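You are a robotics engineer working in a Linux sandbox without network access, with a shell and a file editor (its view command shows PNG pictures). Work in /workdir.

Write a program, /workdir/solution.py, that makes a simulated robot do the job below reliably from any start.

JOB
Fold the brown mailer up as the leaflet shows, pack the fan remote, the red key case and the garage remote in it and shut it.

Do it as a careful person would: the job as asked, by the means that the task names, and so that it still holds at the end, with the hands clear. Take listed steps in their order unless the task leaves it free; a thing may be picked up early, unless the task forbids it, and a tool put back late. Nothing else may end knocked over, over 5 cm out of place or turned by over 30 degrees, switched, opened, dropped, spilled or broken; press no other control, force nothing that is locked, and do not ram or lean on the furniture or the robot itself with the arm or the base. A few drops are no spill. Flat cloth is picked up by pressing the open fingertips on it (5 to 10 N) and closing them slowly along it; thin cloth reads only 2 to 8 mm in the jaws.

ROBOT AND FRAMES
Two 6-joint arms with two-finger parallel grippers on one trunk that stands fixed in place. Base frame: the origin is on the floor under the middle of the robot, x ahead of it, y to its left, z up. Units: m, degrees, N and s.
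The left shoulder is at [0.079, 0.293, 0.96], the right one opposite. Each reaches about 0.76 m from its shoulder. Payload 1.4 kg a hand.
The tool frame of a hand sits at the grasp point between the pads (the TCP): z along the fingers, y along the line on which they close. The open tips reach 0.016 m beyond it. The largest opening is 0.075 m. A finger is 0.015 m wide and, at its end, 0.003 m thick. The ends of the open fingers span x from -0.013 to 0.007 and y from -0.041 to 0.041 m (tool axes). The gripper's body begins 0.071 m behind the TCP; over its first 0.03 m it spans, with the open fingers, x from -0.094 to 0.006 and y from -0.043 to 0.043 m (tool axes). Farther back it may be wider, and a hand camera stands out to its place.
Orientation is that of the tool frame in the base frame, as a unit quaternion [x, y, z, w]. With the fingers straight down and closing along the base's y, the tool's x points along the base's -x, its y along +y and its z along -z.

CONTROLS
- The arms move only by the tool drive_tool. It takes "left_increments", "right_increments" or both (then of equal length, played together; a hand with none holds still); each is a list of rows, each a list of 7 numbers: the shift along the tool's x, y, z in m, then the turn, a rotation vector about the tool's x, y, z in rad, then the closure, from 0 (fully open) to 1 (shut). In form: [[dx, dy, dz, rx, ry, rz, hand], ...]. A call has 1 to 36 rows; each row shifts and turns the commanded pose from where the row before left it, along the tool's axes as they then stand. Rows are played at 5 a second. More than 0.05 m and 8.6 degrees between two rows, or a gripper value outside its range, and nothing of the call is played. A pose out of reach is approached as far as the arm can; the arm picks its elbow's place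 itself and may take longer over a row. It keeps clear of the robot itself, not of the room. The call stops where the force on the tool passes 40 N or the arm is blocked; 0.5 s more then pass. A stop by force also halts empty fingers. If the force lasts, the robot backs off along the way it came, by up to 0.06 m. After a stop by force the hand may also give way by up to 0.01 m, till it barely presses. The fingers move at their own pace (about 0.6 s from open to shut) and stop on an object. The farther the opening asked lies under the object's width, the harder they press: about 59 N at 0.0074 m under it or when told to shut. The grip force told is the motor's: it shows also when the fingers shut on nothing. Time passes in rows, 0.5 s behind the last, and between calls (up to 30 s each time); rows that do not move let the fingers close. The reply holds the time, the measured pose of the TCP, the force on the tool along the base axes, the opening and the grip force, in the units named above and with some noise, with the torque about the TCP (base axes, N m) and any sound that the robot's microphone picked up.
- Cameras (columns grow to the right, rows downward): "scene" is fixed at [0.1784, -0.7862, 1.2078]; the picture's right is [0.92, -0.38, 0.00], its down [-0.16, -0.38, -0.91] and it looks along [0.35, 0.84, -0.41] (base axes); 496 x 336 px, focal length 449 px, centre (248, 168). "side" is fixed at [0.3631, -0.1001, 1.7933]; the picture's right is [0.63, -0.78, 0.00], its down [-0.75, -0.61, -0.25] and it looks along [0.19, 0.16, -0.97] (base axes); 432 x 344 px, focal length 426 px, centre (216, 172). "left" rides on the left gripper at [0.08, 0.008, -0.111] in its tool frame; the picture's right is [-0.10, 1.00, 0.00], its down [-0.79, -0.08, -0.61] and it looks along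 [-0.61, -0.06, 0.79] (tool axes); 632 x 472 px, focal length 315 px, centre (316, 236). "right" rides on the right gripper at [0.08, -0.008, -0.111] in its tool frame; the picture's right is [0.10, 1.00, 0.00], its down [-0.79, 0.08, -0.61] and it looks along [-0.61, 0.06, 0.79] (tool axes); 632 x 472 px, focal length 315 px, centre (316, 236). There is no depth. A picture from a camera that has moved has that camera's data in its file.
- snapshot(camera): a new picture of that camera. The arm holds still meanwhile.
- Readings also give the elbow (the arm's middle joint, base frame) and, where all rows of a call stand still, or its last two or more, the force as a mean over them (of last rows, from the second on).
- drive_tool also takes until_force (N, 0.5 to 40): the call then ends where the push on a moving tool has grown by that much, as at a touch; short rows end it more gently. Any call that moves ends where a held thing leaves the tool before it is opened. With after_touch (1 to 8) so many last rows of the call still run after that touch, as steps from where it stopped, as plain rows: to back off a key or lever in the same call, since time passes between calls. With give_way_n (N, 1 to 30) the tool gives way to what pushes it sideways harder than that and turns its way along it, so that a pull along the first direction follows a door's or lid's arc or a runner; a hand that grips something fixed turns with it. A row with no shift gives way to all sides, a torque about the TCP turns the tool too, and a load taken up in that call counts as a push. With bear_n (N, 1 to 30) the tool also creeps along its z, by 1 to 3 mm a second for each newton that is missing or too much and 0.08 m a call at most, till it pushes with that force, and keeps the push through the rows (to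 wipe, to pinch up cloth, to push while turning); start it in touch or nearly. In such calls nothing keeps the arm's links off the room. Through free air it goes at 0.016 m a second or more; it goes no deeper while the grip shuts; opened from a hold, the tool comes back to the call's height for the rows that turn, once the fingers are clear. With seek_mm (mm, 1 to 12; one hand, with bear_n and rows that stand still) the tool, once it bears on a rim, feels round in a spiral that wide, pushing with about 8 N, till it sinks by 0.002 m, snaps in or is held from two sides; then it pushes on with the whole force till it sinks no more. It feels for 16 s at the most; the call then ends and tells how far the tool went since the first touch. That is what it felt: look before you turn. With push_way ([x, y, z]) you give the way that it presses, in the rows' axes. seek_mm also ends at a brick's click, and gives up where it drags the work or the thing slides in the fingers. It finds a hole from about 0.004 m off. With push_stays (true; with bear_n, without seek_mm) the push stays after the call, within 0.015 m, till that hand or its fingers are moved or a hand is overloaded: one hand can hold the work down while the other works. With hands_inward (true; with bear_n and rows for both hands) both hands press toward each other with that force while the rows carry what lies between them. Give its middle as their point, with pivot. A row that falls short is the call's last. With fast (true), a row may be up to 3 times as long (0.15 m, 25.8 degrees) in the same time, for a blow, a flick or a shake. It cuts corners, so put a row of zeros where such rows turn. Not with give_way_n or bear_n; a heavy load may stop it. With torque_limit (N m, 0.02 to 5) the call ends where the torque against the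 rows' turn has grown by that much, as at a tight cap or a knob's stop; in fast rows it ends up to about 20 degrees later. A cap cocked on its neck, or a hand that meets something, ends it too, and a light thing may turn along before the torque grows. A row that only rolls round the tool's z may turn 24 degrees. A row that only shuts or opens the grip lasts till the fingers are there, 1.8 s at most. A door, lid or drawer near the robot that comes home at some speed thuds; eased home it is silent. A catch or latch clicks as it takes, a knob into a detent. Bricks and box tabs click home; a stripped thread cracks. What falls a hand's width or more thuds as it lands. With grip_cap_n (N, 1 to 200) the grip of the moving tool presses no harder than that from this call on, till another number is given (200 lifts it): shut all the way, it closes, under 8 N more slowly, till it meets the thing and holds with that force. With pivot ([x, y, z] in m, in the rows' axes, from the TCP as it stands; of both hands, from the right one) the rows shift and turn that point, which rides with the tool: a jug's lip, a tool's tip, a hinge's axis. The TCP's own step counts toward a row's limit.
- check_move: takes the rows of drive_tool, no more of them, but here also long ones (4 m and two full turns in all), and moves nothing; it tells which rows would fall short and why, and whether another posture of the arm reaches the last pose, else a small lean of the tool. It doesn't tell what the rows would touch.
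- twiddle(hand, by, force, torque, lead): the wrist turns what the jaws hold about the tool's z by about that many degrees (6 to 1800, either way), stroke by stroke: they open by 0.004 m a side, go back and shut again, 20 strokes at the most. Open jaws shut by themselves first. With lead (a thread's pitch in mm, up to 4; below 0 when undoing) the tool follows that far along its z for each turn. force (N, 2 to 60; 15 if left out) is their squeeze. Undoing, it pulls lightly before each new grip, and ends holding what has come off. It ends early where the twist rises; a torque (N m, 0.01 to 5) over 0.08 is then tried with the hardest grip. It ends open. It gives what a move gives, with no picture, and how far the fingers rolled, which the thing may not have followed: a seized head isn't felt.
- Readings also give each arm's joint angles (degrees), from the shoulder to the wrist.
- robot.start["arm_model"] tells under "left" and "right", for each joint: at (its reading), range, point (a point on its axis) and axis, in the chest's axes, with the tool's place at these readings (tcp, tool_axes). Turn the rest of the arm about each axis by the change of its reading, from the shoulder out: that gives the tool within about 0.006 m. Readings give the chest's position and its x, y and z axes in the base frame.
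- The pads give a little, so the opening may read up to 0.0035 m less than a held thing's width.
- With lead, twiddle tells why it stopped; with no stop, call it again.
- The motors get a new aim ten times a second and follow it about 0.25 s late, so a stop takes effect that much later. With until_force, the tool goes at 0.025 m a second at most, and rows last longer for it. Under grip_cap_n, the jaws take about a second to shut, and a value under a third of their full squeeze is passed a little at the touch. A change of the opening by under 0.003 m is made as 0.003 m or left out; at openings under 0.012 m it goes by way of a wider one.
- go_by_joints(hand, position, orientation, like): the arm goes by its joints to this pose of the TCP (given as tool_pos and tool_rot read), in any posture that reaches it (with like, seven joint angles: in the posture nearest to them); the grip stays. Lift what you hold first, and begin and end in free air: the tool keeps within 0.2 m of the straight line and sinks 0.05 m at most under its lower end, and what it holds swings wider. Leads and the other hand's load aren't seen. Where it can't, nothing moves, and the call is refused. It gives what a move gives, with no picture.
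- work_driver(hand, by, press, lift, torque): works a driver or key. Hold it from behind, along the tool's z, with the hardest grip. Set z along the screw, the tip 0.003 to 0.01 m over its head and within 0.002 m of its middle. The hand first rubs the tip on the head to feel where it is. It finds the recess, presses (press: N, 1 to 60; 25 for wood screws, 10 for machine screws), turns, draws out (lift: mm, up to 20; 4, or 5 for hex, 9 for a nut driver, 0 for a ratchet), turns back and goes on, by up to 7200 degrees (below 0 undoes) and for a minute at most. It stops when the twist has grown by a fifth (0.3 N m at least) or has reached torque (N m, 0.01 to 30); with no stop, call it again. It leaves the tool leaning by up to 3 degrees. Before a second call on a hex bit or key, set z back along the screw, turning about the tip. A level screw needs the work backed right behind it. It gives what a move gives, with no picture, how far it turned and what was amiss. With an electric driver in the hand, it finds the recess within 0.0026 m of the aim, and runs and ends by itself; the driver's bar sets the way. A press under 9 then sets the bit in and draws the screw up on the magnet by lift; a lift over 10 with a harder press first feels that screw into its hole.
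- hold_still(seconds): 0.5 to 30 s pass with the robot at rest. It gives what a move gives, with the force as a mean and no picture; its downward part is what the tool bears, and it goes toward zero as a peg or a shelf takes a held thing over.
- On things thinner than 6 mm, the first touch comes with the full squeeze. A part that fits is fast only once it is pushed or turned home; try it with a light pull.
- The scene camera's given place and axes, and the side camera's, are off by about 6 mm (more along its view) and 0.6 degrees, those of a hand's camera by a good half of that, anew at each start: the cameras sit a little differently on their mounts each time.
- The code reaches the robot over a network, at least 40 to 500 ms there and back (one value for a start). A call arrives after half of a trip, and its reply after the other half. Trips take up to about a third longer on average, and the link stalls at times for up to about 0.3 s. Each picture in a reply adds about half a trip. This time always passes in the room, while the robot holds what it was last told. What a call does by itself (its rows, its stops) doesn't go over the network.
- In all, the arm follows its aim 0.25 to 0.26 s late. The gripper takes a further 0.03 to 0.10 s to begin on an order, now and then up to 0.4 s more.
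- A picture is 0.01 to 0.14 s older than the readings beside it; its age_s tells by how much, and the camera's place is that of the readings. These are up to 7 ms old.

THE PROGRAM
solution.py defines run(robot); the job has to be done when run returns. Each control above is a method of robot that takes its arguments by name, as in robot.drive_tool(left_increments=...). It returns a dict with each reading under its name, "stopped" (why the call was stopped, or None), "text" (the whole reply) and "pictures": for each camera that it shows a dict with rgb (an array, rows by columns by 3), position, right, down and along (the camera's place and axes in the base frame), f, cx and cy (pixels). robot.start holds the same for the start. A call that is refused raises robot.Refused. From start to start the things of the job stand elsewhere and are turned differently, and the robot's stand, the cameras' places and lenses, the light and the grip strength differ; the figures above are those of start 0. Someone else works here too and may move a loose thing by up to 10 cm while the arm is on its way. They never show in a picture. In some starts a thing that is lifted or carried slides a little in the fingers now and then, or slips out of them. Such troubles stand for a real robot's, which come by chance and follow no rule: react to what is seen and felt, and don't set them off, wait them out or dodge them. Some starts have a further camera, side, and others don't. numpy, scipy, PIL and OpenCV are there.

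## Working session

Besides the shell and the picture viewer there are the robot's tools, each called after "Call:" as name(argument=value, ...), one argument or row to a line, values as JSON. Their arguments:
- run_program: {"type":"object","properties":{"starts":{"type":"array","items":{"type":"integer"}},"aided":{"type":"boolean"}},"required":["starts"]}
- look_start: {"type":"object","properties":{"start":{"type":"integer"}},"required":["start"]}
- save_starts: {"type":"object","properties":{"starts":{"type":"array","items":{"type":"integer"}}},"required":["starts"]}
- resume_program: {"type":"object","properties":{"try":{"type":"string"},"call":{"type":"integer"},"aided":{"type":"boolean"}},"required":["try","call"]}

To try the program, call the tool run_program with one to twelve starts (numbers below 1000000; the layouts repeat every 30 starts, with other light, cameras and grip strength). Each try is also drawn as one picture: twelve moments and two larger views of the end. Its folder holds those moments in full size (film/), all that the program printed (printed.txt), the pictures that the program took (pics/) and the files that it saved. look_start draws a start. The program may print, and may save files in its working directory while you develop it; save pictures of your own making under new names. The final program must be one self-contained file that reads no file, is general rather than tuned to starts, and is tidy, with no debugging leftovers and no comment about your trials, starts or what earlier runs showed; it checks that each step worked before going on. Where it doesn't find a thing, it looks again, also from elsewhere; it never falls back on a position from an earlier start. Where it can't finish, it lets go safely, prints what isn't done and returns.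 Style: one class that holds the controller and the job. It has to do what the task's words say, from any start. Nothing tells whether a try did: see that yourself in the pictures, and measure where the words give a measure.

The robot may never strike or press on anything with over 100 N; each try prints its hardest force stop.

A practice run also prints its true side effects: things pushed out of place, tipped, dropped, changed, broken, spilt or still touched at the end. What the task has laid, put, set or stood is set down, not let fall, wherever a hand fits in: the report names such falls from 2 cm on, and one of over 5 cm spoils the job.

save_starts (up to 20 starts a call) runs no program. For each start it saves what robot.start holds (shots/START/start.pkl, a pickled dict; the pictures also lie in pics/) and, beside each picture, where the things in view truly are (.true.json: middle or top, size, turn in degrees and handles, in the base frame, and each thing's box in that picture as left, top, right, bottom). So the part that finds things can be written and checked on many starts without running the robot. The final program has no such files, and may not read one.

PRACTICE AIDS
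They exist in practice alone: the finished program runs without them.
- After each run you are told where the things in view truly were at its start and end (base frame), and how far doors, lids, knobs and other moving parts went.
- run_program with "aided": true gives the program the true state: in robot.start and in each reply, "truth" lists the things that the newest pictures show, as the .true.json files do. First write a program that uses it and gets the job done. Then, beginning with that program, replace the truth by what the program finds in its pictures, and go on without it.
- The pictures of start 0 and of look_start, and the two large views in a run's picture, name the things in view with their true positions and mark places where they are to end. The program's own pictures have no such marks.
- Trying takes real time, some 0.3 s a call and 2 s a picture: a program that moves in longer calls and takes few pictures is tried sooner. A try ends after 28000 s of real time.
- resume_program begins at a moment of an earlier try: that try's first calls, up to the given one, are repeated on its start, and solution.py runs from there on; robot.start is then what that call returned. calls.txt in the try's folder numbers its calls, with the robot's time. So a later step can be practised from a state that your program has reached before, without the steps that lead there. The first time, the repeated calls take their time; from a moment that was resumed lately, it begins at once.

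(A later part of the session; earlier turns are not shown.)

```bash
cd /workdir && cat see.py
```

```text
from core import *

# A picture with its camera's pose; `tint` holds log red/green and blue/green over the table's, and log brightness.
View = namedtuple('View', 'pose f centre tint joints')
# Flat panels of one thickness: a millimetre map of which lies where, and points along their rims.
Shape = namedtuple('Shape', 'thickness labels panel points normals')
# The rim points that a camera sees: where, the picture's direction across them, and whether a panel lies beyond.
Contour = namedtuple('Contour', 'panel points across backed')


def label_at(labels, points):
    cells = np.clip(points[..., :2] + 300.5, 0, 599).astype(int)
    return labels[cells[..., 0], cells[..., 1]]


def shape(outlines, thickness, spacing):
    labels, rim = np.full((600, 600), -1, np.int8), []
    for index, outline in enumerate(outlines):
        corners = np.array(outline, float)
        cv2.fillPoly(labels, [np.rint(corners[:, ::-1] + 300).astype(np.int32)], index)
        sense = np.sign(cv2.contourArea(corners.astype(np.float32), True))
        for a, b in zip(corners, np.roll(corners, -1, 0)):
            length = np.linalg.norm(b - a)
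            count = int(length / spacing + 0.4)
            rim += [(index, *(a + (b - a) * (i + 0.5) / count), thickness / 2, *(sense * (b - a)[::-1] * (1, -1) / length), 0)
                    for i in range(count)]
    rim = np.array(rim)
    rim = rim[label_at(labels, rim[:, 1:4] + 1.5 * rim[:, 4:]) <= rim[:, 0]]
    return Shape(thickness, labels, rim[:, 0].astype(int), rim[:, 1:4], rim[:, 4:])


def slab(length, width, corner=6.0):
    x, y = length / 2, width / 2
    quarter = [(x, y - corner), (x - corner, y)]
    half = quarter + [(-a, b) for a, b in quarter[::-1]]
    return shape([half + [(a, -b) for a, b in half[::-1]]], 17.0, 5.0)


BLANK = shape([panel[3] for panel in PANELS.values()], CARD, 8.0)
SAGGING = ('front', 'back', ('outer', LEFT), ('outer', RIGHT))
THINGS = {'red key case': (82, 42), 'fan remote': (88, 40), 'garage remote': (72, 40)}
SHAPES = {'mailer': BLANK, **{name: slab(*size) for name, size in THINGS.items()}}


def ramp(values, low, high):
    return np.clip((values - low) / (high - low), 0, 1)


def colours(view, name):
    """For each pixel: how much it looks like this thing, how much like what the thing lies on, and its brightness."""
    red, blue, light = np.moveaxis(view.tint, 2, 0)
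    warmth, purple = ramp(2.53 * red - 1.62 * blue, 0.2, 0.8), 0.54 * red + 0.84 * blue
    foreign, dark = ramp(purple, 0.04, 0.12), ramp(light, -0.7, -1.2)
    if name == 'mailer':
        own, ground = warmth * ramp(red, 0.8, 0.6) * ramp(purple, 0.2, 0.1), (1 - warmth) * (1 - foreign) * (1 - dark)
    elif name == 'red key case':
        own, ground = ramp(purple, 0.08, 0.22) * ramp(red, 0.2, 0.35), ramp(purple, 0.16, 0.06) * (1 - dark)
    else:
        plain = ramp(red, 0.4, 0.25)
        own = foreign * ramp(light, -0.6, -0.2) if name == 'fan remote' else np.maximum(dark, foreign * ramp(light, 0.1, -0.2))
        own, ground = own * plain, (1 - foreign) * (1 - dark)
    return np.dstack([own, ground, light]).astype(np.float32)


def project(view, points):
    return view.centre + view.f * points[..., :2] / np.maximum(points[..., 2:], 1)


def pixels(image, places):
    return cv2.remap(image, places.astype(np.float32), None, cv2.INTER_LINEAR)


def placed(poses, panel, points):
    return np.einsum('nij,nj->ni', poses[panel, :3, :3], points) + poses[panel, :3, 3]


def nearest_panel(body, poses, rays):
    """Which panel each of a camera's rays meets first, or -1."""
    eyes = -np.einsum('pji,pj->pi', poses[:, :3, :3], poses[:, :3, 3])
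    ways = rays @ poses[:, :3, :3]
    depth = (body.thickness / 2 - eyes[:, 2:]) / (ways[..., 2] + 1e-9)
    hit = (label_at(body.labels, eyes[:, None] + depth[..., None] * ways) == np.arange(len(poses))[:, None]) & (depth > 0)
    return np.where(hit.any(0), np.where(hit, depth, np.inf).argmin(0), -1)


def contour(body, poses):
    """The rim of a body whose panels have these poses in a camera's frame."""
    points, axes = placed(poses, body.panel, body.points), poses[body.panel, :3, :3]
    outward = np.einsum('nij,nj->ni', axes, body.normals)
    across = np.cross(points, np.cross(axes[:, :, 2], outward))
    across *= np.sign(np.sum(across * outward, 1))[:, None] / (np.linalg.norm(across, axis=1)[:, None] + 1e-9)
    inside, outside = np.split(nearest_panel(body, poses, np.r_[points - 2 * across, points + 2 * across]), 2)
    seen = (inside == body.panel) & (outside != body.panel) & (points[:, 2] > 60)
    bent = np.sum(axes[:, :, 2] * poses[outside, :3, 2], 1) < 0.97
    lift = np.sum((points - poses[outside, :3, 3]) * poses[outside, :3, 2], 1) - body.thickness / 2
    seen &= (outside < 0) | bent | (np.abs(lift) > 6)
    rim = body.points + np.outer(np.sign(np.sum(across * axes[:, :, 2], 1)), (0, 0, body.thickness / 2))
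    across = across[seen, :2]
    return Contour(body.panel[seen], rim[seen], across / np.linalg.norm(across, axis=1)[:, None], outside[seen] >= 0)


def evidence(image, rim, places, reach):
    """How much the picture looks like the rim at these places, judged `reach` pixels to either side of them."""
    step = reach[:, None] * rim.across
    (own, ground, light), (beyond, ground_beyond, light_beyond) = (
        np.moveaxis(pixels(image, places + sign * step), 2, 0) for sign in (-1, 1))
    shade = beyond * np.tanh(np.abs(light - light_beyond) / 0.25)
    edge = np.where(rim.backed, 0.9 * shade - 0.2 * beyond - 0.5 * ground_beyond,
                    0.5 + 0.5 * ground_beyond + 0.6 * shade - beyond)
    return own * edge - ground


def score(body, views, images, poses, reach, shifts=np.zeros((1, 3))):
    """The evidence for a body with these panel poses, for each of the shifts; `reach` in millimetres."""
    total = np.zeros(len(shifts))
    for view, image in zip(views, images):
        local = inverse(view.pose) @ poses
        rim = contour(body, local)
        if len(rim.panel):
            points = placed(local, rim.panel, rim.points)
            places = project(view, points + (shifts @ view.pose[:3, :3])[:, None])
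            total += evidence(image, rim, places, np.maximum(1.3, reach * view.f / points[:, 2])).sum(1)
    return total


def search(body, views, images, poses, centre, radius, turns, step):
    """The best of the body's places on a grid, as a move in the table's plane; `turns` are about `centre`."""
    line = step * np.arange(-(radius // step), radius // step + 1)
    shifts = np.array([(x, y, 0) for x in line for y in line])
    moves = [frame(position=centre) @ frame(rz(angle)) @ frame(position=-centre) for angle in turns]
    scores = np.array([score(body, views, images, move @ poses, 0.8 * step, shifts) for move in moves])
    best = np.unravel_index(scores.argmax(), scores.shape)
    return frame(position=shifts[best[1]]) @ moves[best[0]], scores[best]


def fit(body, views, images, model, spread, reaches, start=None):
    """Draw a body's rims onto the pictures' edges.

    `model` gives, for deviations of the given spread, the panels' poses in each camera's frame.
    Returns the deviations, their covariance, and how much of the rim was found less what speaks against it.
    """
    x = np.zeros(len(spread)) if start is None else start
    for reach in reaches:
        poses, nudged = model(x), [model(x + 0.01 * unit) for unit in np.eye(len(x))]
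        normal, gradient, found = np.diag(1 / np.square(spread)), -x / np.square(spread), 0.0
        for index, (view, image) in enumerate(zip(views, images)):
            rim = contour(body, poses[index])
            if not len(rim.panel):
                continue
            points = placed(poses[index], rim.panel, rim.points)
            places, scale = project(view, points), view.f / points[:, 2]
            offsets = np.linspace(-1, 1, 21)[:, None] * np.maximum(3, reach * scale)
            strength = evidence(image, rim, places + offsets[..., None] * rim.across, np.maximum(1.3, 0.2 * reach * scale))
            weights = np.maximum(strength - 0.15, 0) ** 2 * np.hanning(23)[1:-1, None]
            miss = (weights * offsets).sum(0) / (weights.sum(0) + 1e-9) / scale
            trust = np.sqrt(weights.max(0)) / (1 + (3 * miss / reach) ** 2) / 4
            slopes = np.array([np.sum((project(view, placed(other[index], rim.panel, rim.points)) - places) * rim.across, 1)
                               for other in nudged]) / (0.01 * scale)
            normal, gradient = normal + (slopes * trust) @ slopes.T, gradient + (slopes * trust) @ miss
            found += strength[8:13].max(0).sum()
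        x = x + np.linalg.solve(normal, gradient)
    return x, np.linalg.inv(normal), found


def nudge(x):
    """A move by three lengths and a rotation vector in degrees."""
    return frame(spin(np.radians(x[3:6])), x[:3])


def slide(x):
    """A move in the table's plane: x, y and a turn."""
    return frame(rz(x[2]), (x[0], x[1], 0))


def heading_of(pose):
    return np.degrees(np.arctan2(pose[1, 0], pose[0, 0]))


def camera_pose(picture):
    axes = np.c_[picture['right'], picture['down'], picture['along']]
    return frame(Rotation.from_matrix(axes).as_matrix(), 1000 * np.array(picture['position']))


def panel_poses(box, angles):
    return box @ np.array(list(folded(angles).values()))


def offset_between(a, b):
    """How far b lies from a on the table, and by what angle it is turned."""
    return np.linalg.norm(b[:2, 3] - a[:2, 3]), heading_of(inverse(a) @ b)


class Eyes(Core):
    def __init__(self, robot):
        super().__init__(robot)
        cameras = robot.start['pictures']
        self.fixed = [camera for camera in cameras if camera not in HAND.values()]
        self.holder = {side: inverse(self.read_pose(side)) @ camera_pose(cameras[HAND[side]]) for side in SIDES}
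        self.lens = {camera: np.eye(4) for camera in cameras}
        self.casts = {}
        self.things = {}
        self.locked = set()

    # ---- seeing ---------------------------------------------------------------------------------

    def balance(self, camera, rgb):
        """A picture's tint, balanced on the table and the card as this camera has shown them so far."""
        logs = np.log(cv2.GaussianBlur(rgb.astype(np.float32), (0, 0), 0.7) + 8)
        tint = np.dstack([logs[..., 0] - logs[..., 1], logs[..., 2] - logs[..., 1], logs.mean(2)])
        lit = tint[tint[..., 2] > np.log(80)][::3]
        counts = cv2.GaussianBlur(np.histogram2d(*lit[:, :2].T, bins=120, range=[(-0.6, 0.6)] * 2)[0], (0, 0), 2)
        self.casts[camera] = self.casts.get(camera, 0) + np.sqrt(counts[:-28, 18:] * counts[28:, :-18])
        cast = np.array(np.unravel_index(self.casts[camera].argmax(), self.casts[camera].shape)) / 100 - (0.595, 0.415)
        table = lit[np.linalg.norm(lit[:, :2] - cast, axis=1) < 0.05, 2]
        return (tint - (*cast, np.median(table) if len(table) > 200 else np.log(170))).astype(np.float32)

    def view(self, camera, picture=None):
        picture = picture or self.robot.snapshot(camera=camera)['pictures'][camera]
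        pose, joints = camera_pose(picture), None
        for side in SIDES:
            if camera == HAND[side]:
                joints = self.solve(side, pose @ inverse(self.holder[side]), self.read_joints(side))[0]
                pose = self.true_pose(side, joints) @ self.holder[side]
        return View(pose @ self.lens[camera], picture['f'], np.array([picture['cx'], picture['cy']]) - 0.5,
                    self.balance(camera, picture['rgb']), joints)

    def views_of(self, point):
        """New pictures from the fixed cameras and from each hand that looks toward the point."""
        seen = {side: apply(inverse(self.true_pose(side) @ self.holder[side]), point) for side in SIDES}
        hands = [HAND[side] for side, (x, y, z) in seen.items() if 120 < z < 600 and abs(x) < z and abs(y) < 0.75 * z]
        return [self.view(camera) for camera in self.fixed + hands]

    def find(self, name, views, pose, radius):
        """Where a flat-lying thing is within `radius` of `pose`, and how much of its rim shows there."""
        body, images = SHAPES[name], [colours(view, name) for view in views]
        if name == 'mailer':
            panels, rounds = panel_poses(np.eye(4), {}), [(radius, range(0, 360, 10), 20), (21, range(-6, 7, 2), 7)]
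        else:
            panels, rounds = np.eye(4)[None], [(radius, range(0, 180, 20), 9), (12, range(-15, 16, 5), 4)]
        for grid in rounds:
            pose = search(body, views, images, pose @ panels, pose[:3, 3], *grid)[0] @ pose
        x, _, found = fit(body, views, images, lambda x: [inverse(view.pose) @ pose @ slide(x) @ panels for view in views],
                          [20, 20, 10], (12, 8, 6))
        return pose @ slide(x), found

    def follow(self, views, images, box, expected):
        """How well a mailer near this pose and these crease angles can explain the pictures; its pose; its angles."""
        prior = {**self.angles, **expected}
        spread = {name: 25.0 if name in expected else 6.0 if name in SAGGING else 3.0
                  for name in prior if name not in self.locked}
        angles = dict(prior)
        for reach, step, width in ((5, 6, 3.0), (3, 3, 1.5)):
            box = search(BLANK, views, images, panel_poses(box, angles), box[:3, 3], 3 * reach, (-step / 2, 0, step / 2), reach)[0] @ box
            for name, sigma in spread.items():
                count = width * sigma // step
                angles[name] = max(np.clip(angles[name] + step * np.arange(-count, count + 1), -3, 135), key=lambda angle: score(
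                    BLANK, views, images, panel_poses(box, {**angles, name: angle}), reach) - ((angle - prior[name]) / sigma) ** 2)

        def state(x):
            return box @ slide(x), {**prior, **{name: prior[name] + change for name, change in zip(spread, x[3:])}}

        def model(x):
            poses = panel_poses(*state(x))
            return [inverse(view.pose) @ poses for view in views]

        x = fit(BLANK, views, images, model, [10, 10, 4, *spread.values()], (8, 6, 5),
                np.r_[0, 0, 0, [angles[name] - prior[name] for name in spread]])[0]
        return score(BLANK, views, images, panel_poses(*state(x)), 3)[0], *state(x)

    def look(self, *guesses):
        """Bring the mailer's pose and angles up to date; each guess names creases that may have changed much."""
        views, guesses = self.views_of(self.box[:3, 3] + 40 * UP), guesses or [{}]
        images = [colours(view, 'mailer') for view in views]
        best = max((self.follow(views, images, self.box, guess) for guess in guesses), key=lambda result: result[0])
        moved = search(BLANK, views, images, panel_poses(best[1], {**self.angles, **guesses[0]}), best[1][:3, 3],
                       120, range(-36, 37, 6), 12)[0] @ best[1]
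        distance, angle = offset_between(best[1], moved)
        if distance > 15 or abs(angle) > 7:
            other = self.follow(views, images, moved, guesses[0])
            best = other if other[0] > 1.2 * best[0] + 10 else best
        _, self.box, self.angles = best
        return best[0]
```

```bash
cd /workdir && cat prep.py rig.py solution.py
```

```text
from see import *

WORKPLACE = frame(position=(390, 0, TABLE))
# Where the left hand goes to look, in the workplace's frame: x, y, z, heading, tilt, lean. The right hand mirrors it.
VIEWPOINTS = [(-70, 230, 170, -45, 10, 0), (-110, 160, 190, -30, 45, 35), (-110, 110, 130, 30, 25, -35),
              (-110, 230, 75, 30, -15, -35), (30, 160, 75, -30, -15, 0), (-40, 180, 75, -115, -15, 35),
              (110, 110, 75, -115, 25, 0), (-40, 160, 75, -90, 45, -35), (-40, 230, 75, -90, 45, 35),
              (110, 230, 75, -60, 45, 35)]
LOOKOUTS = [(-50, 250, 190, 0, 0, 0), (20, 170, 190, 35, 0, 0), (-20, 380, 170, -30, 10, 0)]
# How far an arm may be off: its joints' zeros, its camera's place and axes, its foot's place and lean.
ARM_SPREAD = np.array([2.3] * 6 + [3.0] * 3 + [0.35] * 3 + [15.0] * 3 + [1.0] * 2)
PACKING_TILTS = (30, 22, 37)
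ALL_TILTS = (30, 20, 40, 10, 50, 58, 0, -10)
CELL = 5
GRID = np.dstack([*np.meshgrid(np.arange(100, 900, CELL), np.arange(-600, 600, CELL), indexing='ij'),
                  np.full((160, 240), TABLE)])


def footprint(pose, outlines):
    """The cells of the table's grid that these outlines cover."""
    cells = np.zeros(GRID.shape[:2], np.uint8)
    for outline in outlines:
        corners = apply(pose, np.c_[outline, np.zeros(len(outline))])
        cv2.fillPoly(cells, [np.rint((corners - GRID[0, 0])[:, 1::-1] / CELL).astype(np.int32)], 1)
    return cells > 0


def oblong(x0, x1, y0, y1):
    return [(x0, y0), (x1, y0), (x1, y1), (x0, y1)]


def clearance(cells):
    return CELL * cv2.distanceTransform(cells.astype(np.uint8), cv2.DIST_L2, 5)


class Prep(Eyes):
    # ---- getting to know the arms and the table -------------------------------------------------

    def go_to_look(self, x, y, z, heading, tilt, lean):
        self.travel({side: aim_in(WORKPLACE, (x, side * y, z), rz(side * heading) @ rx(side * lean) @ facing(0, tilt), OPEN, point=TIP)
                     for side in SIDES})

    def sight(self, view, radius):
        """Where a camera truly is, from how it sees the flat blank, and the covariance of that; None if it does not."""
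        images, flat = [colours(view, 'mailer')], panel_poses(self.box, {})
        start = inverse(search(BLANK, [view], images, flat, self.box[:3, 3], radius, range(-8, 9, 2), 9)[0]) @ view.pose
        spread = [10, 10, 15, 1, 1, 1] if view.joints is None else [30, 30, 30, 5, 5, 5]
        x, covariance, found = fit(BLANK, [view], images, lambda x: [inverse(start @ nudge(x)) @ flat], spread,
                                   (28, 20, 14, 9, 6, 5, 5))
        self.tell(f'sight {found:.0f} {x}')
        return (start @ nudge(x), covariance) if found > 45 else None

    def fit_arm(self, side, sightings):
        """Set an arm's errors so that they explain where its camera was."""
        foot = frame(position=self.chain[side]['points'][0])
        noise = np.diag([1.2] * 3 + [0.25] * 3) ** 2
        weights = [np.linalg.inv(np.linalg.cholesky(2 * covariance + noise)) for _, _, covariance in sightings]

        def misses(x):
            errors = x * ARM_SPREAD
            self.offset[side], self.lens[HAND[side]] = np.radians(errors[:6]), nudge(errors[6:12])
            self.mount[side] = foot @ nudge(np.r_[errors[12:], 0]) @ inverse(foot)
            gaps = [inverse(pose) @ self.true_pose(side, joints) @ self.holder[side] @ self.lens[HAND[side]]
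                    for joints, pose, _ in sightings]
            return np.concatenate([x] + [weight @ np.r_[gap[:3, 3], np.degrees(rotvec(gap[:3, :3]))]
                                         for weight, gap in zip(weights, gaps)])

        result = misses(least_squares(misses, np.zeros(len(ARM_SPREAD)), loss='soft_l1', f_scale=2.0).x)
        self.aim[side] = self.aim[side]._replace(pose=self.true_pose(side, self.joints[side]))
        return np.sqrt(np.mean(result[len(ARM_SPREAD):] ** 2))

    def calibrate(self):
        """Find the blank, then correct all cameras and both arms on it. Returns the pictures, or None if it failed."""
        self.go_to_look(*VIEWPOINTS[0])
        views = [self.view(camera) for camera in self.fixed]
        self.box = self.find('mailer', views[-1:], frame(position=(430, 0, TABLE)), 280)[0]
        for camera, view in zip(self.fixed, views):
            sighting = self.sight(view, 45)
            if sighting is None:
                return None
            self.lens[camera] = self.lens[camera] @ inverse(view.pose) @ sighting[0]
        sightings, misfit, views = {side: [] for side in SIDES}, {}, []
        for index, viewpoint in enumerate(VIEWPOINTS):
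            if index:
                self.go_to_look(*viewpoint)
            for side in SIDES:
                view = self.view(HAND[side])
                sighting = self.sight(view, 54 if len(sightings[side]) < 3 else 27)
                if sighting is not None:
                    views.append(view._replace(pose=sighting[0]))
                    sightings[side].append((view.joints, *sighting))
                    misfit[side] = self.fit_arm(side, sightings[side])
        self.tell(f'misfit {misfit}')
        return views if all(len(sightings[side]) >= 7 and misfit[side] < 1.6 for side in SIDES) else None

    def survey(self):
        """Calibrate, map the table and find the things."""
        for camera, picture in self.robot.start['pictures'].items():
            self.balance(camera, picture['rgb'])
        for _ in range(3):
            earlier = self.calibrate()
            self.go_to_look(*LOOKOUTS[0])
            views = [self.view(camera) for camera in self.lens]
            if earlier and offset_between(self.box, self.find('mailer', views, self.box, 120)[0])[0] < 3:
                break
        else:
            raise RuntimeError('the mailer could not be made out')
        earlier += [self.view(camera, self.robot.start['pictures'][camera]) for camera in self.fixed]
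        tints = [pixels(colours(view, 'mailer'), project(view, apply(inverse(view.pose), GRID))) for view in views + earlier]
        bare = np.any([(tint[..., 1] > 0.6) & (tint[..., 2] > -0.5) for tint in tints], 0)
        bare = cv2.morphologyEx(bare.astype(np.uint8), cv2.MORPH_OPEN, np.ones((4, 4)))
        _, parts, sizes, _ = cv2.connectedComponentsWithStats(bare)
        self.bare = (bare > 0) & (sizes[parts, cv2.CC_STAT_AREA] > 600)
        self.table = cv2.fillConvexPoly(np.zeros_like(bare), cv2.convexHull(cv2.findNonZero(self.bare.astype(np.uint8))), 1) > 0
        for name in THINGS:
            self.seek(name, views)
        self.bare |= self.table & (clearance(~self.covered(self.box, THINGS)) < 16)

    def seek(self, name, views=None):
        """Search the whole table for a thing, from one lookout after another."""
        for lookout in LOOKOUTS:
            if views is None:
                self.go_to_look(*lookout)
                views = [self.view(camera) for camera in self.lens]
            pose, found = self.find(name, views, frame(position=(480, 0, TABLE)), 500)
            self.tell(f'seek {name} {pose[:2, 3]} {found:.0f}')
            if found > 35:
                self.things[name] = pose
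                return
            views = None
        raise RuntimeError(f'the {name} was not found')

    def covered(self, box, names):
        """The cells under the mailer, were it at `box`, and under these things."""
        cells = np.zeros(GRID.shape[:2], bool)
        for pose, (_, _, _, outline) in zip(panel_poses(box, self.angles), PANELS.values()):
            cells |= footprint(pose, [outline])
        for name in names:
            length, width = THINGS[name]
            cells |= footprint(self.things[name], [oblong(-length / 2, length / 2, -width / 2, width / 2)])
        return cells

    # ---- moving the things ----------------------------------------------------------------------

    def grips(self, name, tilts):
        """The ways to take a thing that are within reach, the plainest first: (hand, thing's pose, hand's axes on it)."""
        pose = self.things[name]
        near = LEFT if pose[1, 3] > 0 else RIGHT
        slants = [(0, 0)] if tilts is PACKING_TILTS else [(0, 0), (0, 10), (0, -10), (12, 10), (-12, -10), (12, -10), (-12, 10)]
        for skew, lean in slants:
            for side in (near, -near):
                ends = sorted((pose, pose @ frame(rz(180))), key=lambda end: abs(heading_of(end) + 25 * side))
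                for end in ends:
                    for tilt in tilts:
                        hand = rz(skew) @ rx(lean) @ facing(0, tilt)
                        if self.within_reach(side, self.way_to(end, hand)):
                            yield side, end, hand

    @staticmethod
    def way_to(pose, hand, width=68.0):
        """The aims by which a hand comes to a thing at this pose."""
        grip = aim_in(pose, (0, 0, 5 + 14 * abs(hand[2, 1])), hand, width)
        return [raised(backed(grip, 30), 35), backed(grip, 30), grip]

    def pick(self, name, side, pose, hand):
        """Go to a thing, look whether it still lies there, and lift it a little. Tells whether the hand has it."""
        way = self.way_to(pose, hand)
        self.travel({side: [raised(self.aim[side], max(0, 110 - self.where(side)[2])), raised(way[0], 50), way[0]]}, grip_cap_n=200)
        self.things[name], found = self.find(name, self.views_of(pose[:3, 3]), pose, 120)
        distance, angle = offset_between(pose, self.things[name])
        angle = (angle + 90) % 180 - 90
        self.tell(f'hover {name} {found:.0f} {distance:.1f} {angle:.1f}', name)
        if found < 25:
            self.seek(name)
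        if found < 25 or distance > 12 or abs(angle) > 12:
            return False
        way = self.way_to(frame(pose[:3, :3] @ rz(angle), self.things[name][:3, 3]), hand)
        self.move({side: way[1:]}, step=12)
        self.settle(side)
        self.move({side: [way[2]._replace(width=0)] * 6}, grip_cap_n=25)
        if abs(self.read_width(side) - THINGS[name][1]) > 6:
            self.move({side: [way[2]] * 3 + way[::-1]}, step=12)
            return False
        self.move({side: raised(self.aim[side], 26)}, step=12)
        return self.holds(side)

    def holds(self, side):
        return self.read_width(side) > 30

    def set_down(self, side, aim):
        """Lower what the hand holds to the aim, let go and back off."""
        opened = aim._replace(width=self.read_width(side) + 7)
        self.move({side: [aim, aim._replace(force=-3 * UP)]}, step=5)
        self.move({side: [opened] * 3})
        self.move({side: [backed(opened, 25), raised(backed(opened, 40), 70)]}, step=10)

    def spots(self, name, side, blocked):
        """Free places for a thing that suit this hand, the handiest first."""
        foot = self.chain[side]['points'][0]
        others = self.covered(self.box, [other for other in self.things if other != name])
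        room = clearance((clearance(self.bare) > 8) & ~blocked & (clearance(~others) > 15))
        places = GRID[::2, ::2][room[::2, ::2] > 28]
        costs = np.abs(np.linalg.norm((places - foot)[:, :2], axis=1) - 420) + 0.4 * np.linalg.norm(places - self.things[name][:3, 3], axis=1)
        for place in places[np.argsort(costs)]:
            outward = np.degrees(np.arctan2(*(place - foot)[1::-1]))
            for swing in (0, 30, -30):
                pose = frame(rz(outward + swing), place)
                ends = np.rint((apply(pose, [(-26, 0, 0), (26, 0, 0)]) - GRID[0, 0])[:, :2] / CELL).astype(int)
                if room[tuple(np.clip(ends, 0, np.array(room.shape) - 1).T)].min() > 28:
                    yield pose
                    break

    def put_aside(self, name, blocked):
        """Move a thing to a free place, if possible one from which it can be packed."""
        for side, pose, hand in islice(self.grips(name, ALL_TILTS), 6):
            spots = [spot for spot in islice(self.spots(name, side, blocked), 0, 240, 6) if self.within_reach(side, self.way_to(spot, hand))]
            if spots:
                break
        else:
            raise RuntimeError(f'there is no way to move the {name}')
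        spot = next((spot for spot in spots if self.within_reach(side, self.way_to(spot, facing(0, PACKING_TILTS[0])))), spots[0])
        self.tell(f'aside {name} {HAND[side]} {pose[:2, 3]} {heading_of(pose):.0f} -> {spot[:2, 3]} {heading_of(spot):.0f}')
        if self.pick(name, side, pose, hand):
            aim = self.way_to(spot, hand, 0)[2]
            self.move({side: raised(aim, 26)})
            if self.holds(side):
                self.set_down(side, aim)
                self.things[name] = spot
        self.park(side)
        self.things[name], found = self.find(name, self.views_of(self.things[name][:3, 3]), self.things[name], 120)
        self.tell(f'put {name} {found:.0f}', name)
        if found < 25:
            self.seek(name)

    def park(self, *sides):
        self.travel({side: [raised(self.aim[side], max(0, 130 - self.where(side)[2]))._replace(width=self.aim[side].width),
                            aim_in(WORKPLACE, (-60, side * 230, 170), facing(-45 * side, 10), OPEN)] for side in sides})

    # ---- bringing the blank to where the hands can fold it --------------------------------------

    def choose_place(self):
        """Square in front of the robot: the floor on the table, the lid clear of what stands behind it.

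        The front wall's edge lies well on the table or well beyond it, so that a finger can get at it.
        """
        strip, x = np.abs(GRID[0, :, 1] + 15) < 70, GRID[:, 0, 0]
        edge = x[self.table[:, strip].all(1).argmax()]
        far = x[((self.bare[:, strip].mean(1) < 0.7) & (x > 600)).argmax()]
        best = min(range(372, 420, 2), key=lambda middle: abs(middle - 385) + 9 * max(0, edge + 62 - middle)
                   + 3 * max(0, middle + 293 - far) + 2 * max(0, 24 - abs(middle - 129 - edge)))
        self.tell(f'edge {edge} far {far} best {best}')
        return frame(position=(best, -15, TABLE))

    def make_room(self):
        """Move the things out of the way of the blank and of the fingers that will fold it."""
        angle = heading_of(self.box)
        way = [frame(rz(angle), position) for position in np.linspace(self.box[:3, 3], self.place[:3, 3], 12)]
        way += [self.place @ frame(rz(turned)) for turned in np.linspace(angle, 0, 25)]
        blocked = footprint(self.place, [oblong(-55, 35, -280, 280), oblong(70, 175, -230, 0), oblong(-175, 0, -140, 0)])
        blocked = clearance(~np.any([blocked] + [self.covered(box, []) for box in way], 0))
        for name in THINGS:
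            for _ in range(3):
                length, width = THINGS[name]
                if blocked[footprint(self.things[name], [oblong(-length / 2, length / 2, -width / 2, width / 2)])].min() > 9:
                    break
                self.put_aside(name, blocked < 14)

    def drag(self):
        """Press two fingertips on the blank, slide it to its place and turn it as far as one stroke goes."""
        turned = np.clip(-heading_of(self.box), -60, 60)
        middle = apply(self.box, (15, 0, 0))
        stops = [self.box, frame(self.box[:3, :3], self.place[:3, 3])]
        stops += [stops[1] @ frame(rz(angle)) for angle in np.linspace(0, turned, 2 + int(abs(turned) / 10))[1:]]
        paths = {}
        for side in SIDES:
            spot = apply(inverse(self.box), middle + rz(-turned / 2) @ (0, side * 88, 2))
            points = [apply(stop, spot) for stop in stops]

            def aim(point, force=(0, 0, 0)):
                reach = point - self.chain[side]['points'][0]
                tilt = np.interp(np.linalg.norm(reach[:2]), [400, 620], [15, 42])
                return aim_in(np.eye(4), point, facing(np.degrees(np.arctan2(reach[1], reach[0])), tilt), 0, force)

            paths[side] = [raised(aim(points[0]), 70), raised(aim(points[0]), 12), aim(points[0]), aim(points[0], -7 * UP)]
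                force = 4.0 * (b - a) / max(4, np.linalg.norm(b - a)) - 7 * UP
                paths[side] += [aim(a + 0.1 * (b - a), force), aim(b, force)]
            paths[side] += [paths[side][-1], aim(points[-1]), raised(aim(points[-1]), 50)]
        self.travel({side: path[:2] for side, path in paths.items()}, grip_cap_n=200)
        self.move({side: path[2:] for side, path in paths.items()}, step=9)
        self.box = stops[-1]

    def square_up(self):
        for _ in range(8):
            distance, angle = offset_between(self.place, self.box)
            self.tell(f'off {distance:.1f} {angle:.1f}', 'mailer')
            if distance < 8 and abs(angle) < 2.5:
                return
            self.make_room()
            self.drag()
            self.park(*SIDES)
            self.look()
        raise RuntimeError('the blank could not be slid into reach')
"development harness v3: the real perception runs; truth (aided) is only printed"
import pickle,json,glob,os,sys,time,traceback
from bench import NAMES,short,showang,spheres,hand_points,panel_gap,Fake
from prep import *
np.set_printoptions(precision=1,suppress=True,linewidth=170)
class Link:
    def __init__(s,robot,n=0):
        s.r=robot;s.n=n;s.start=robot.start;s.Refused=getattr(robot,'Refused',RuntimeError);s.log=[];s.truth={t['name']:t for t in robot.start.get('truth') or []};s.tag='';s.t=0;s.fresh={}
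    def __getattr__(s,k):
        f=getattr(s.r,k)
        def g(**a):
            s.n+=1;r=f(**a);s.t=r.get('t',s.t)
            if k=='snapshot':
                tr={t['name']:t for t in r.get('truth') or []};s.truth.update(tr);s.fresh.update(tr);c=a['camera']
                s.log.append(dict(tag=s.tag,cam=c,pic=r['pictures'][c],truth=r.get('truth'),call=s.n))
            elif k=='drive_tool': s.fresh={}
            if r.get('stopped'): print('  STOP',s.n,r['stopped'][:130])
            for l in r.get('text','').split('\n'):
                if 'sound' in l or 'heard' in l or 'out of reach' in l: print('  !',s.n,l[:170])
            return r
        return g
class Rig:
    dry=False;gauge=None;worst={};quiet=()
    def true_of(s,name):
        t=s.robot.truth.get('brown mailer' if name=='mailer' else name)
        return t and frame(rz(t['yaw']+90),[1000*t['centre'][0],1000*t['centre'][1],TABLE])
    def tell(s,text,name=None):
        if text.split()[0] in s.quiet: return
        if name and not s.dry and s.true_of(name) is not None:
            if s.gauge is None: s.gauge=s.box@inverse(s.true_of('mailer'))
            T=s.gauge@s.true_of(name);P=s.box if name=='mailer' else s.things[name];a=heading_of(inverse(T)@P)
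            text+=f' | err {P[:2,3]-T[:2,3]} {(a+90)%180-90:.1f}'
        print(f'  {s.robot.n}',text)
    def view(s,camera,picture=None):
        v=super().view(camera,picture)
        if picture is None: s.robot.log[-1]['pose']=v.pose
        return v
    def look(s,*guesses):
        if s.dry:
            if guesses: s.angles.update(guesses[0])
            return 999
        before=dict(box=s.box,angles=dict(s.angles),locked=set(s.locked),guesses=guesses);first=len(s.robot.log);q=super().look(*guesses)
        s.robot.log[-1]['look']=dict(before,first=first,after=(s.box,dict(s.angles)),gauge=s.gauge,casts=dict(s.casts))
        a={NAMES[k[13:]]:t['now'] for k,t in s.robot.fresh.items() if 'now' in t and k[13:] in NAMES};named={k for g in guesses for k in g}
        txt=' '.join(f"{'*'*(k in named)}{short(k)}{a[k]:.0f}"+(f'({s.angles[k]-a[k]:+.0f})' if abs(s.angles[k]-a[k])>3 else '') for k in PANELS if k in a and (k in named or abs(s.angles[k]-a[k])>5 or (abs(a[k])>3 and k not in s.locked)))
        s.tell(f'[{first}] t{s.robot.t:.0f} q{q:.0f} {s.box[:2,3].round()} {heading_of(s.box):.0f} {txt if a else showang(s.angles)}','mailer');return q
    def mark(s,tag):
        print('== mark',tag,'call',s.robot.n,'t',s.robot.t,f'real {time.time()-s.began:.0f}');s.robot.tag=tag
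        if not s.dry: pickle.dump(dict({k:v for k,v in s.__dict__.items() if k not in('robot','began','quiet')},calls=s.robot.n),open(f'mark_{tag}.pkl','wb'))
    def low(s,key,v,what):
        if key not in s.worst or v<s.worst[key][0]: s.worst={**s.worst,key:(v,what)}
    def note_miss(s,h,q,miss):
        if miss>2: s.low('UNREACH',-miss,(HAND[h],np.degrees(q).round()))
        lim=s.chain[h]['range'];m=np.degrees(np.minimum(q-lim[:,0],lim[:,1]-q))
        if m.min()<2: s.low('LIMIT',m.min(),(HAND[h],int(m.argmin())))
    def note_step(s):
        S={h:spheres(s,h,s.joints[h],s.aim[h].width) for h in SIDES};(p,r,n),(p2,r2,n2)=S[1],S[-1]
        D=np.linalg.norm(p[:,None]-p2,axis=2)-r[:,None]-r2;i,j=np.unravel_index(D.argmin(),D.shape)
        if D.min()<12: s.low('HANDS',D.min(),(n[i],n2[j]))
        for h,(p,r,n) in S.items():
            d=np.linalg.norm(np.maximum(np.abs(p-[-40,0,827.5])-[200,433,27.5],0),axis=1)-r
            if d.min()<15: s.low('PLATFORM',d.min(),(HAND[h],n[d.argmin()]))
            if s.dry:
                P,N=hand_points(h,s.aim[h].width);P=apply(inverse(s.box)@s.aim[h].pose,P);z=np.where([k[0]=='f' for k in N],99,P[:,2])
                if z.min()<10: s.low('TABLE',z.min(),(HAND[h],N[z.argmin()]))
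                if s.dry=='touch':
                    for k,d in panel_gap(P,s.angles).items():
                        if d.min()<3: s.low(f'touch {HAND[h][0]} '+('floor' if k=='floor' else short(k)),d.min(),N[d.argmin()])
    def drive(s,rows,**kw):
        if s.worst: print('  WARN',s.robot.n+1,'; '.join(f'{k} {v[0]:.0f} {v[1]}' for k,v in s.worst.items()));s.worst={}
        return super().drive(rows,**kw)
    def save(s):
        if not s.dry: pickle.dump(s.robot.log,open('log.pkl','wb'))
def make(Job,robot,resume=None,dry=False):
    B=type('B',(Rig,Job),{})
    if resume:
        run,tag=resume;st=pickle.load(open(glob.glob(f'/workdir/runs/{run}*/mark_{tag}.pkl')[0],'rb'));b=B.__new__(B);n=st.pop('calls');b.__dict__.update(st);b.robot=Link(robot,n)
        if dry: robot.T={h:b.command[h].copy() for h in SIDES}
    else: b=B(Link(robot))
    b.dry=dry;b.began=time.time()
    if dry: b.settle=lambda *a,**k:None
    return b
import sys; sys.path.insert(0,'/workdir')
from rig import *
def run(robot):
    d=make(Prep,robot);d.quiet=('sight',)
    try: job(d)
    except Exception: traceback.print_exc(limit=-3,file=sys.stdout)
    finally: d.save()
def job(d):
    d.survey();d.tell('box','mailer')
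    for n in THINGS: d.tell(n,n)
    d.mark('surveyed');d.place=d.choose_place();d.square_up();d.mark('square')
    out=[]
    for x,y,R in((-40,90,lambda s:facing(-90*s,10)),(0,190,lambda s:facing(0,20)),(90,110,lambda s:facing(-60*s,50))):
        d.travel({s:d.at((x,s*y,40),R(s)) for s in SIDES});d.move({s:[d.at((x,s*y,6),R(s)),d.at((x,s*y,1),R(s),0,-4*UP)] for s in SIDES},step=6)
        out+=[d.where(s)[2]-3 for s in SIDES];d.move({s:raised(d.aim[s],40) for s in SIDES})
    print('touch z',np.array(out));d.park(*SIDES);d.mark('end')
```

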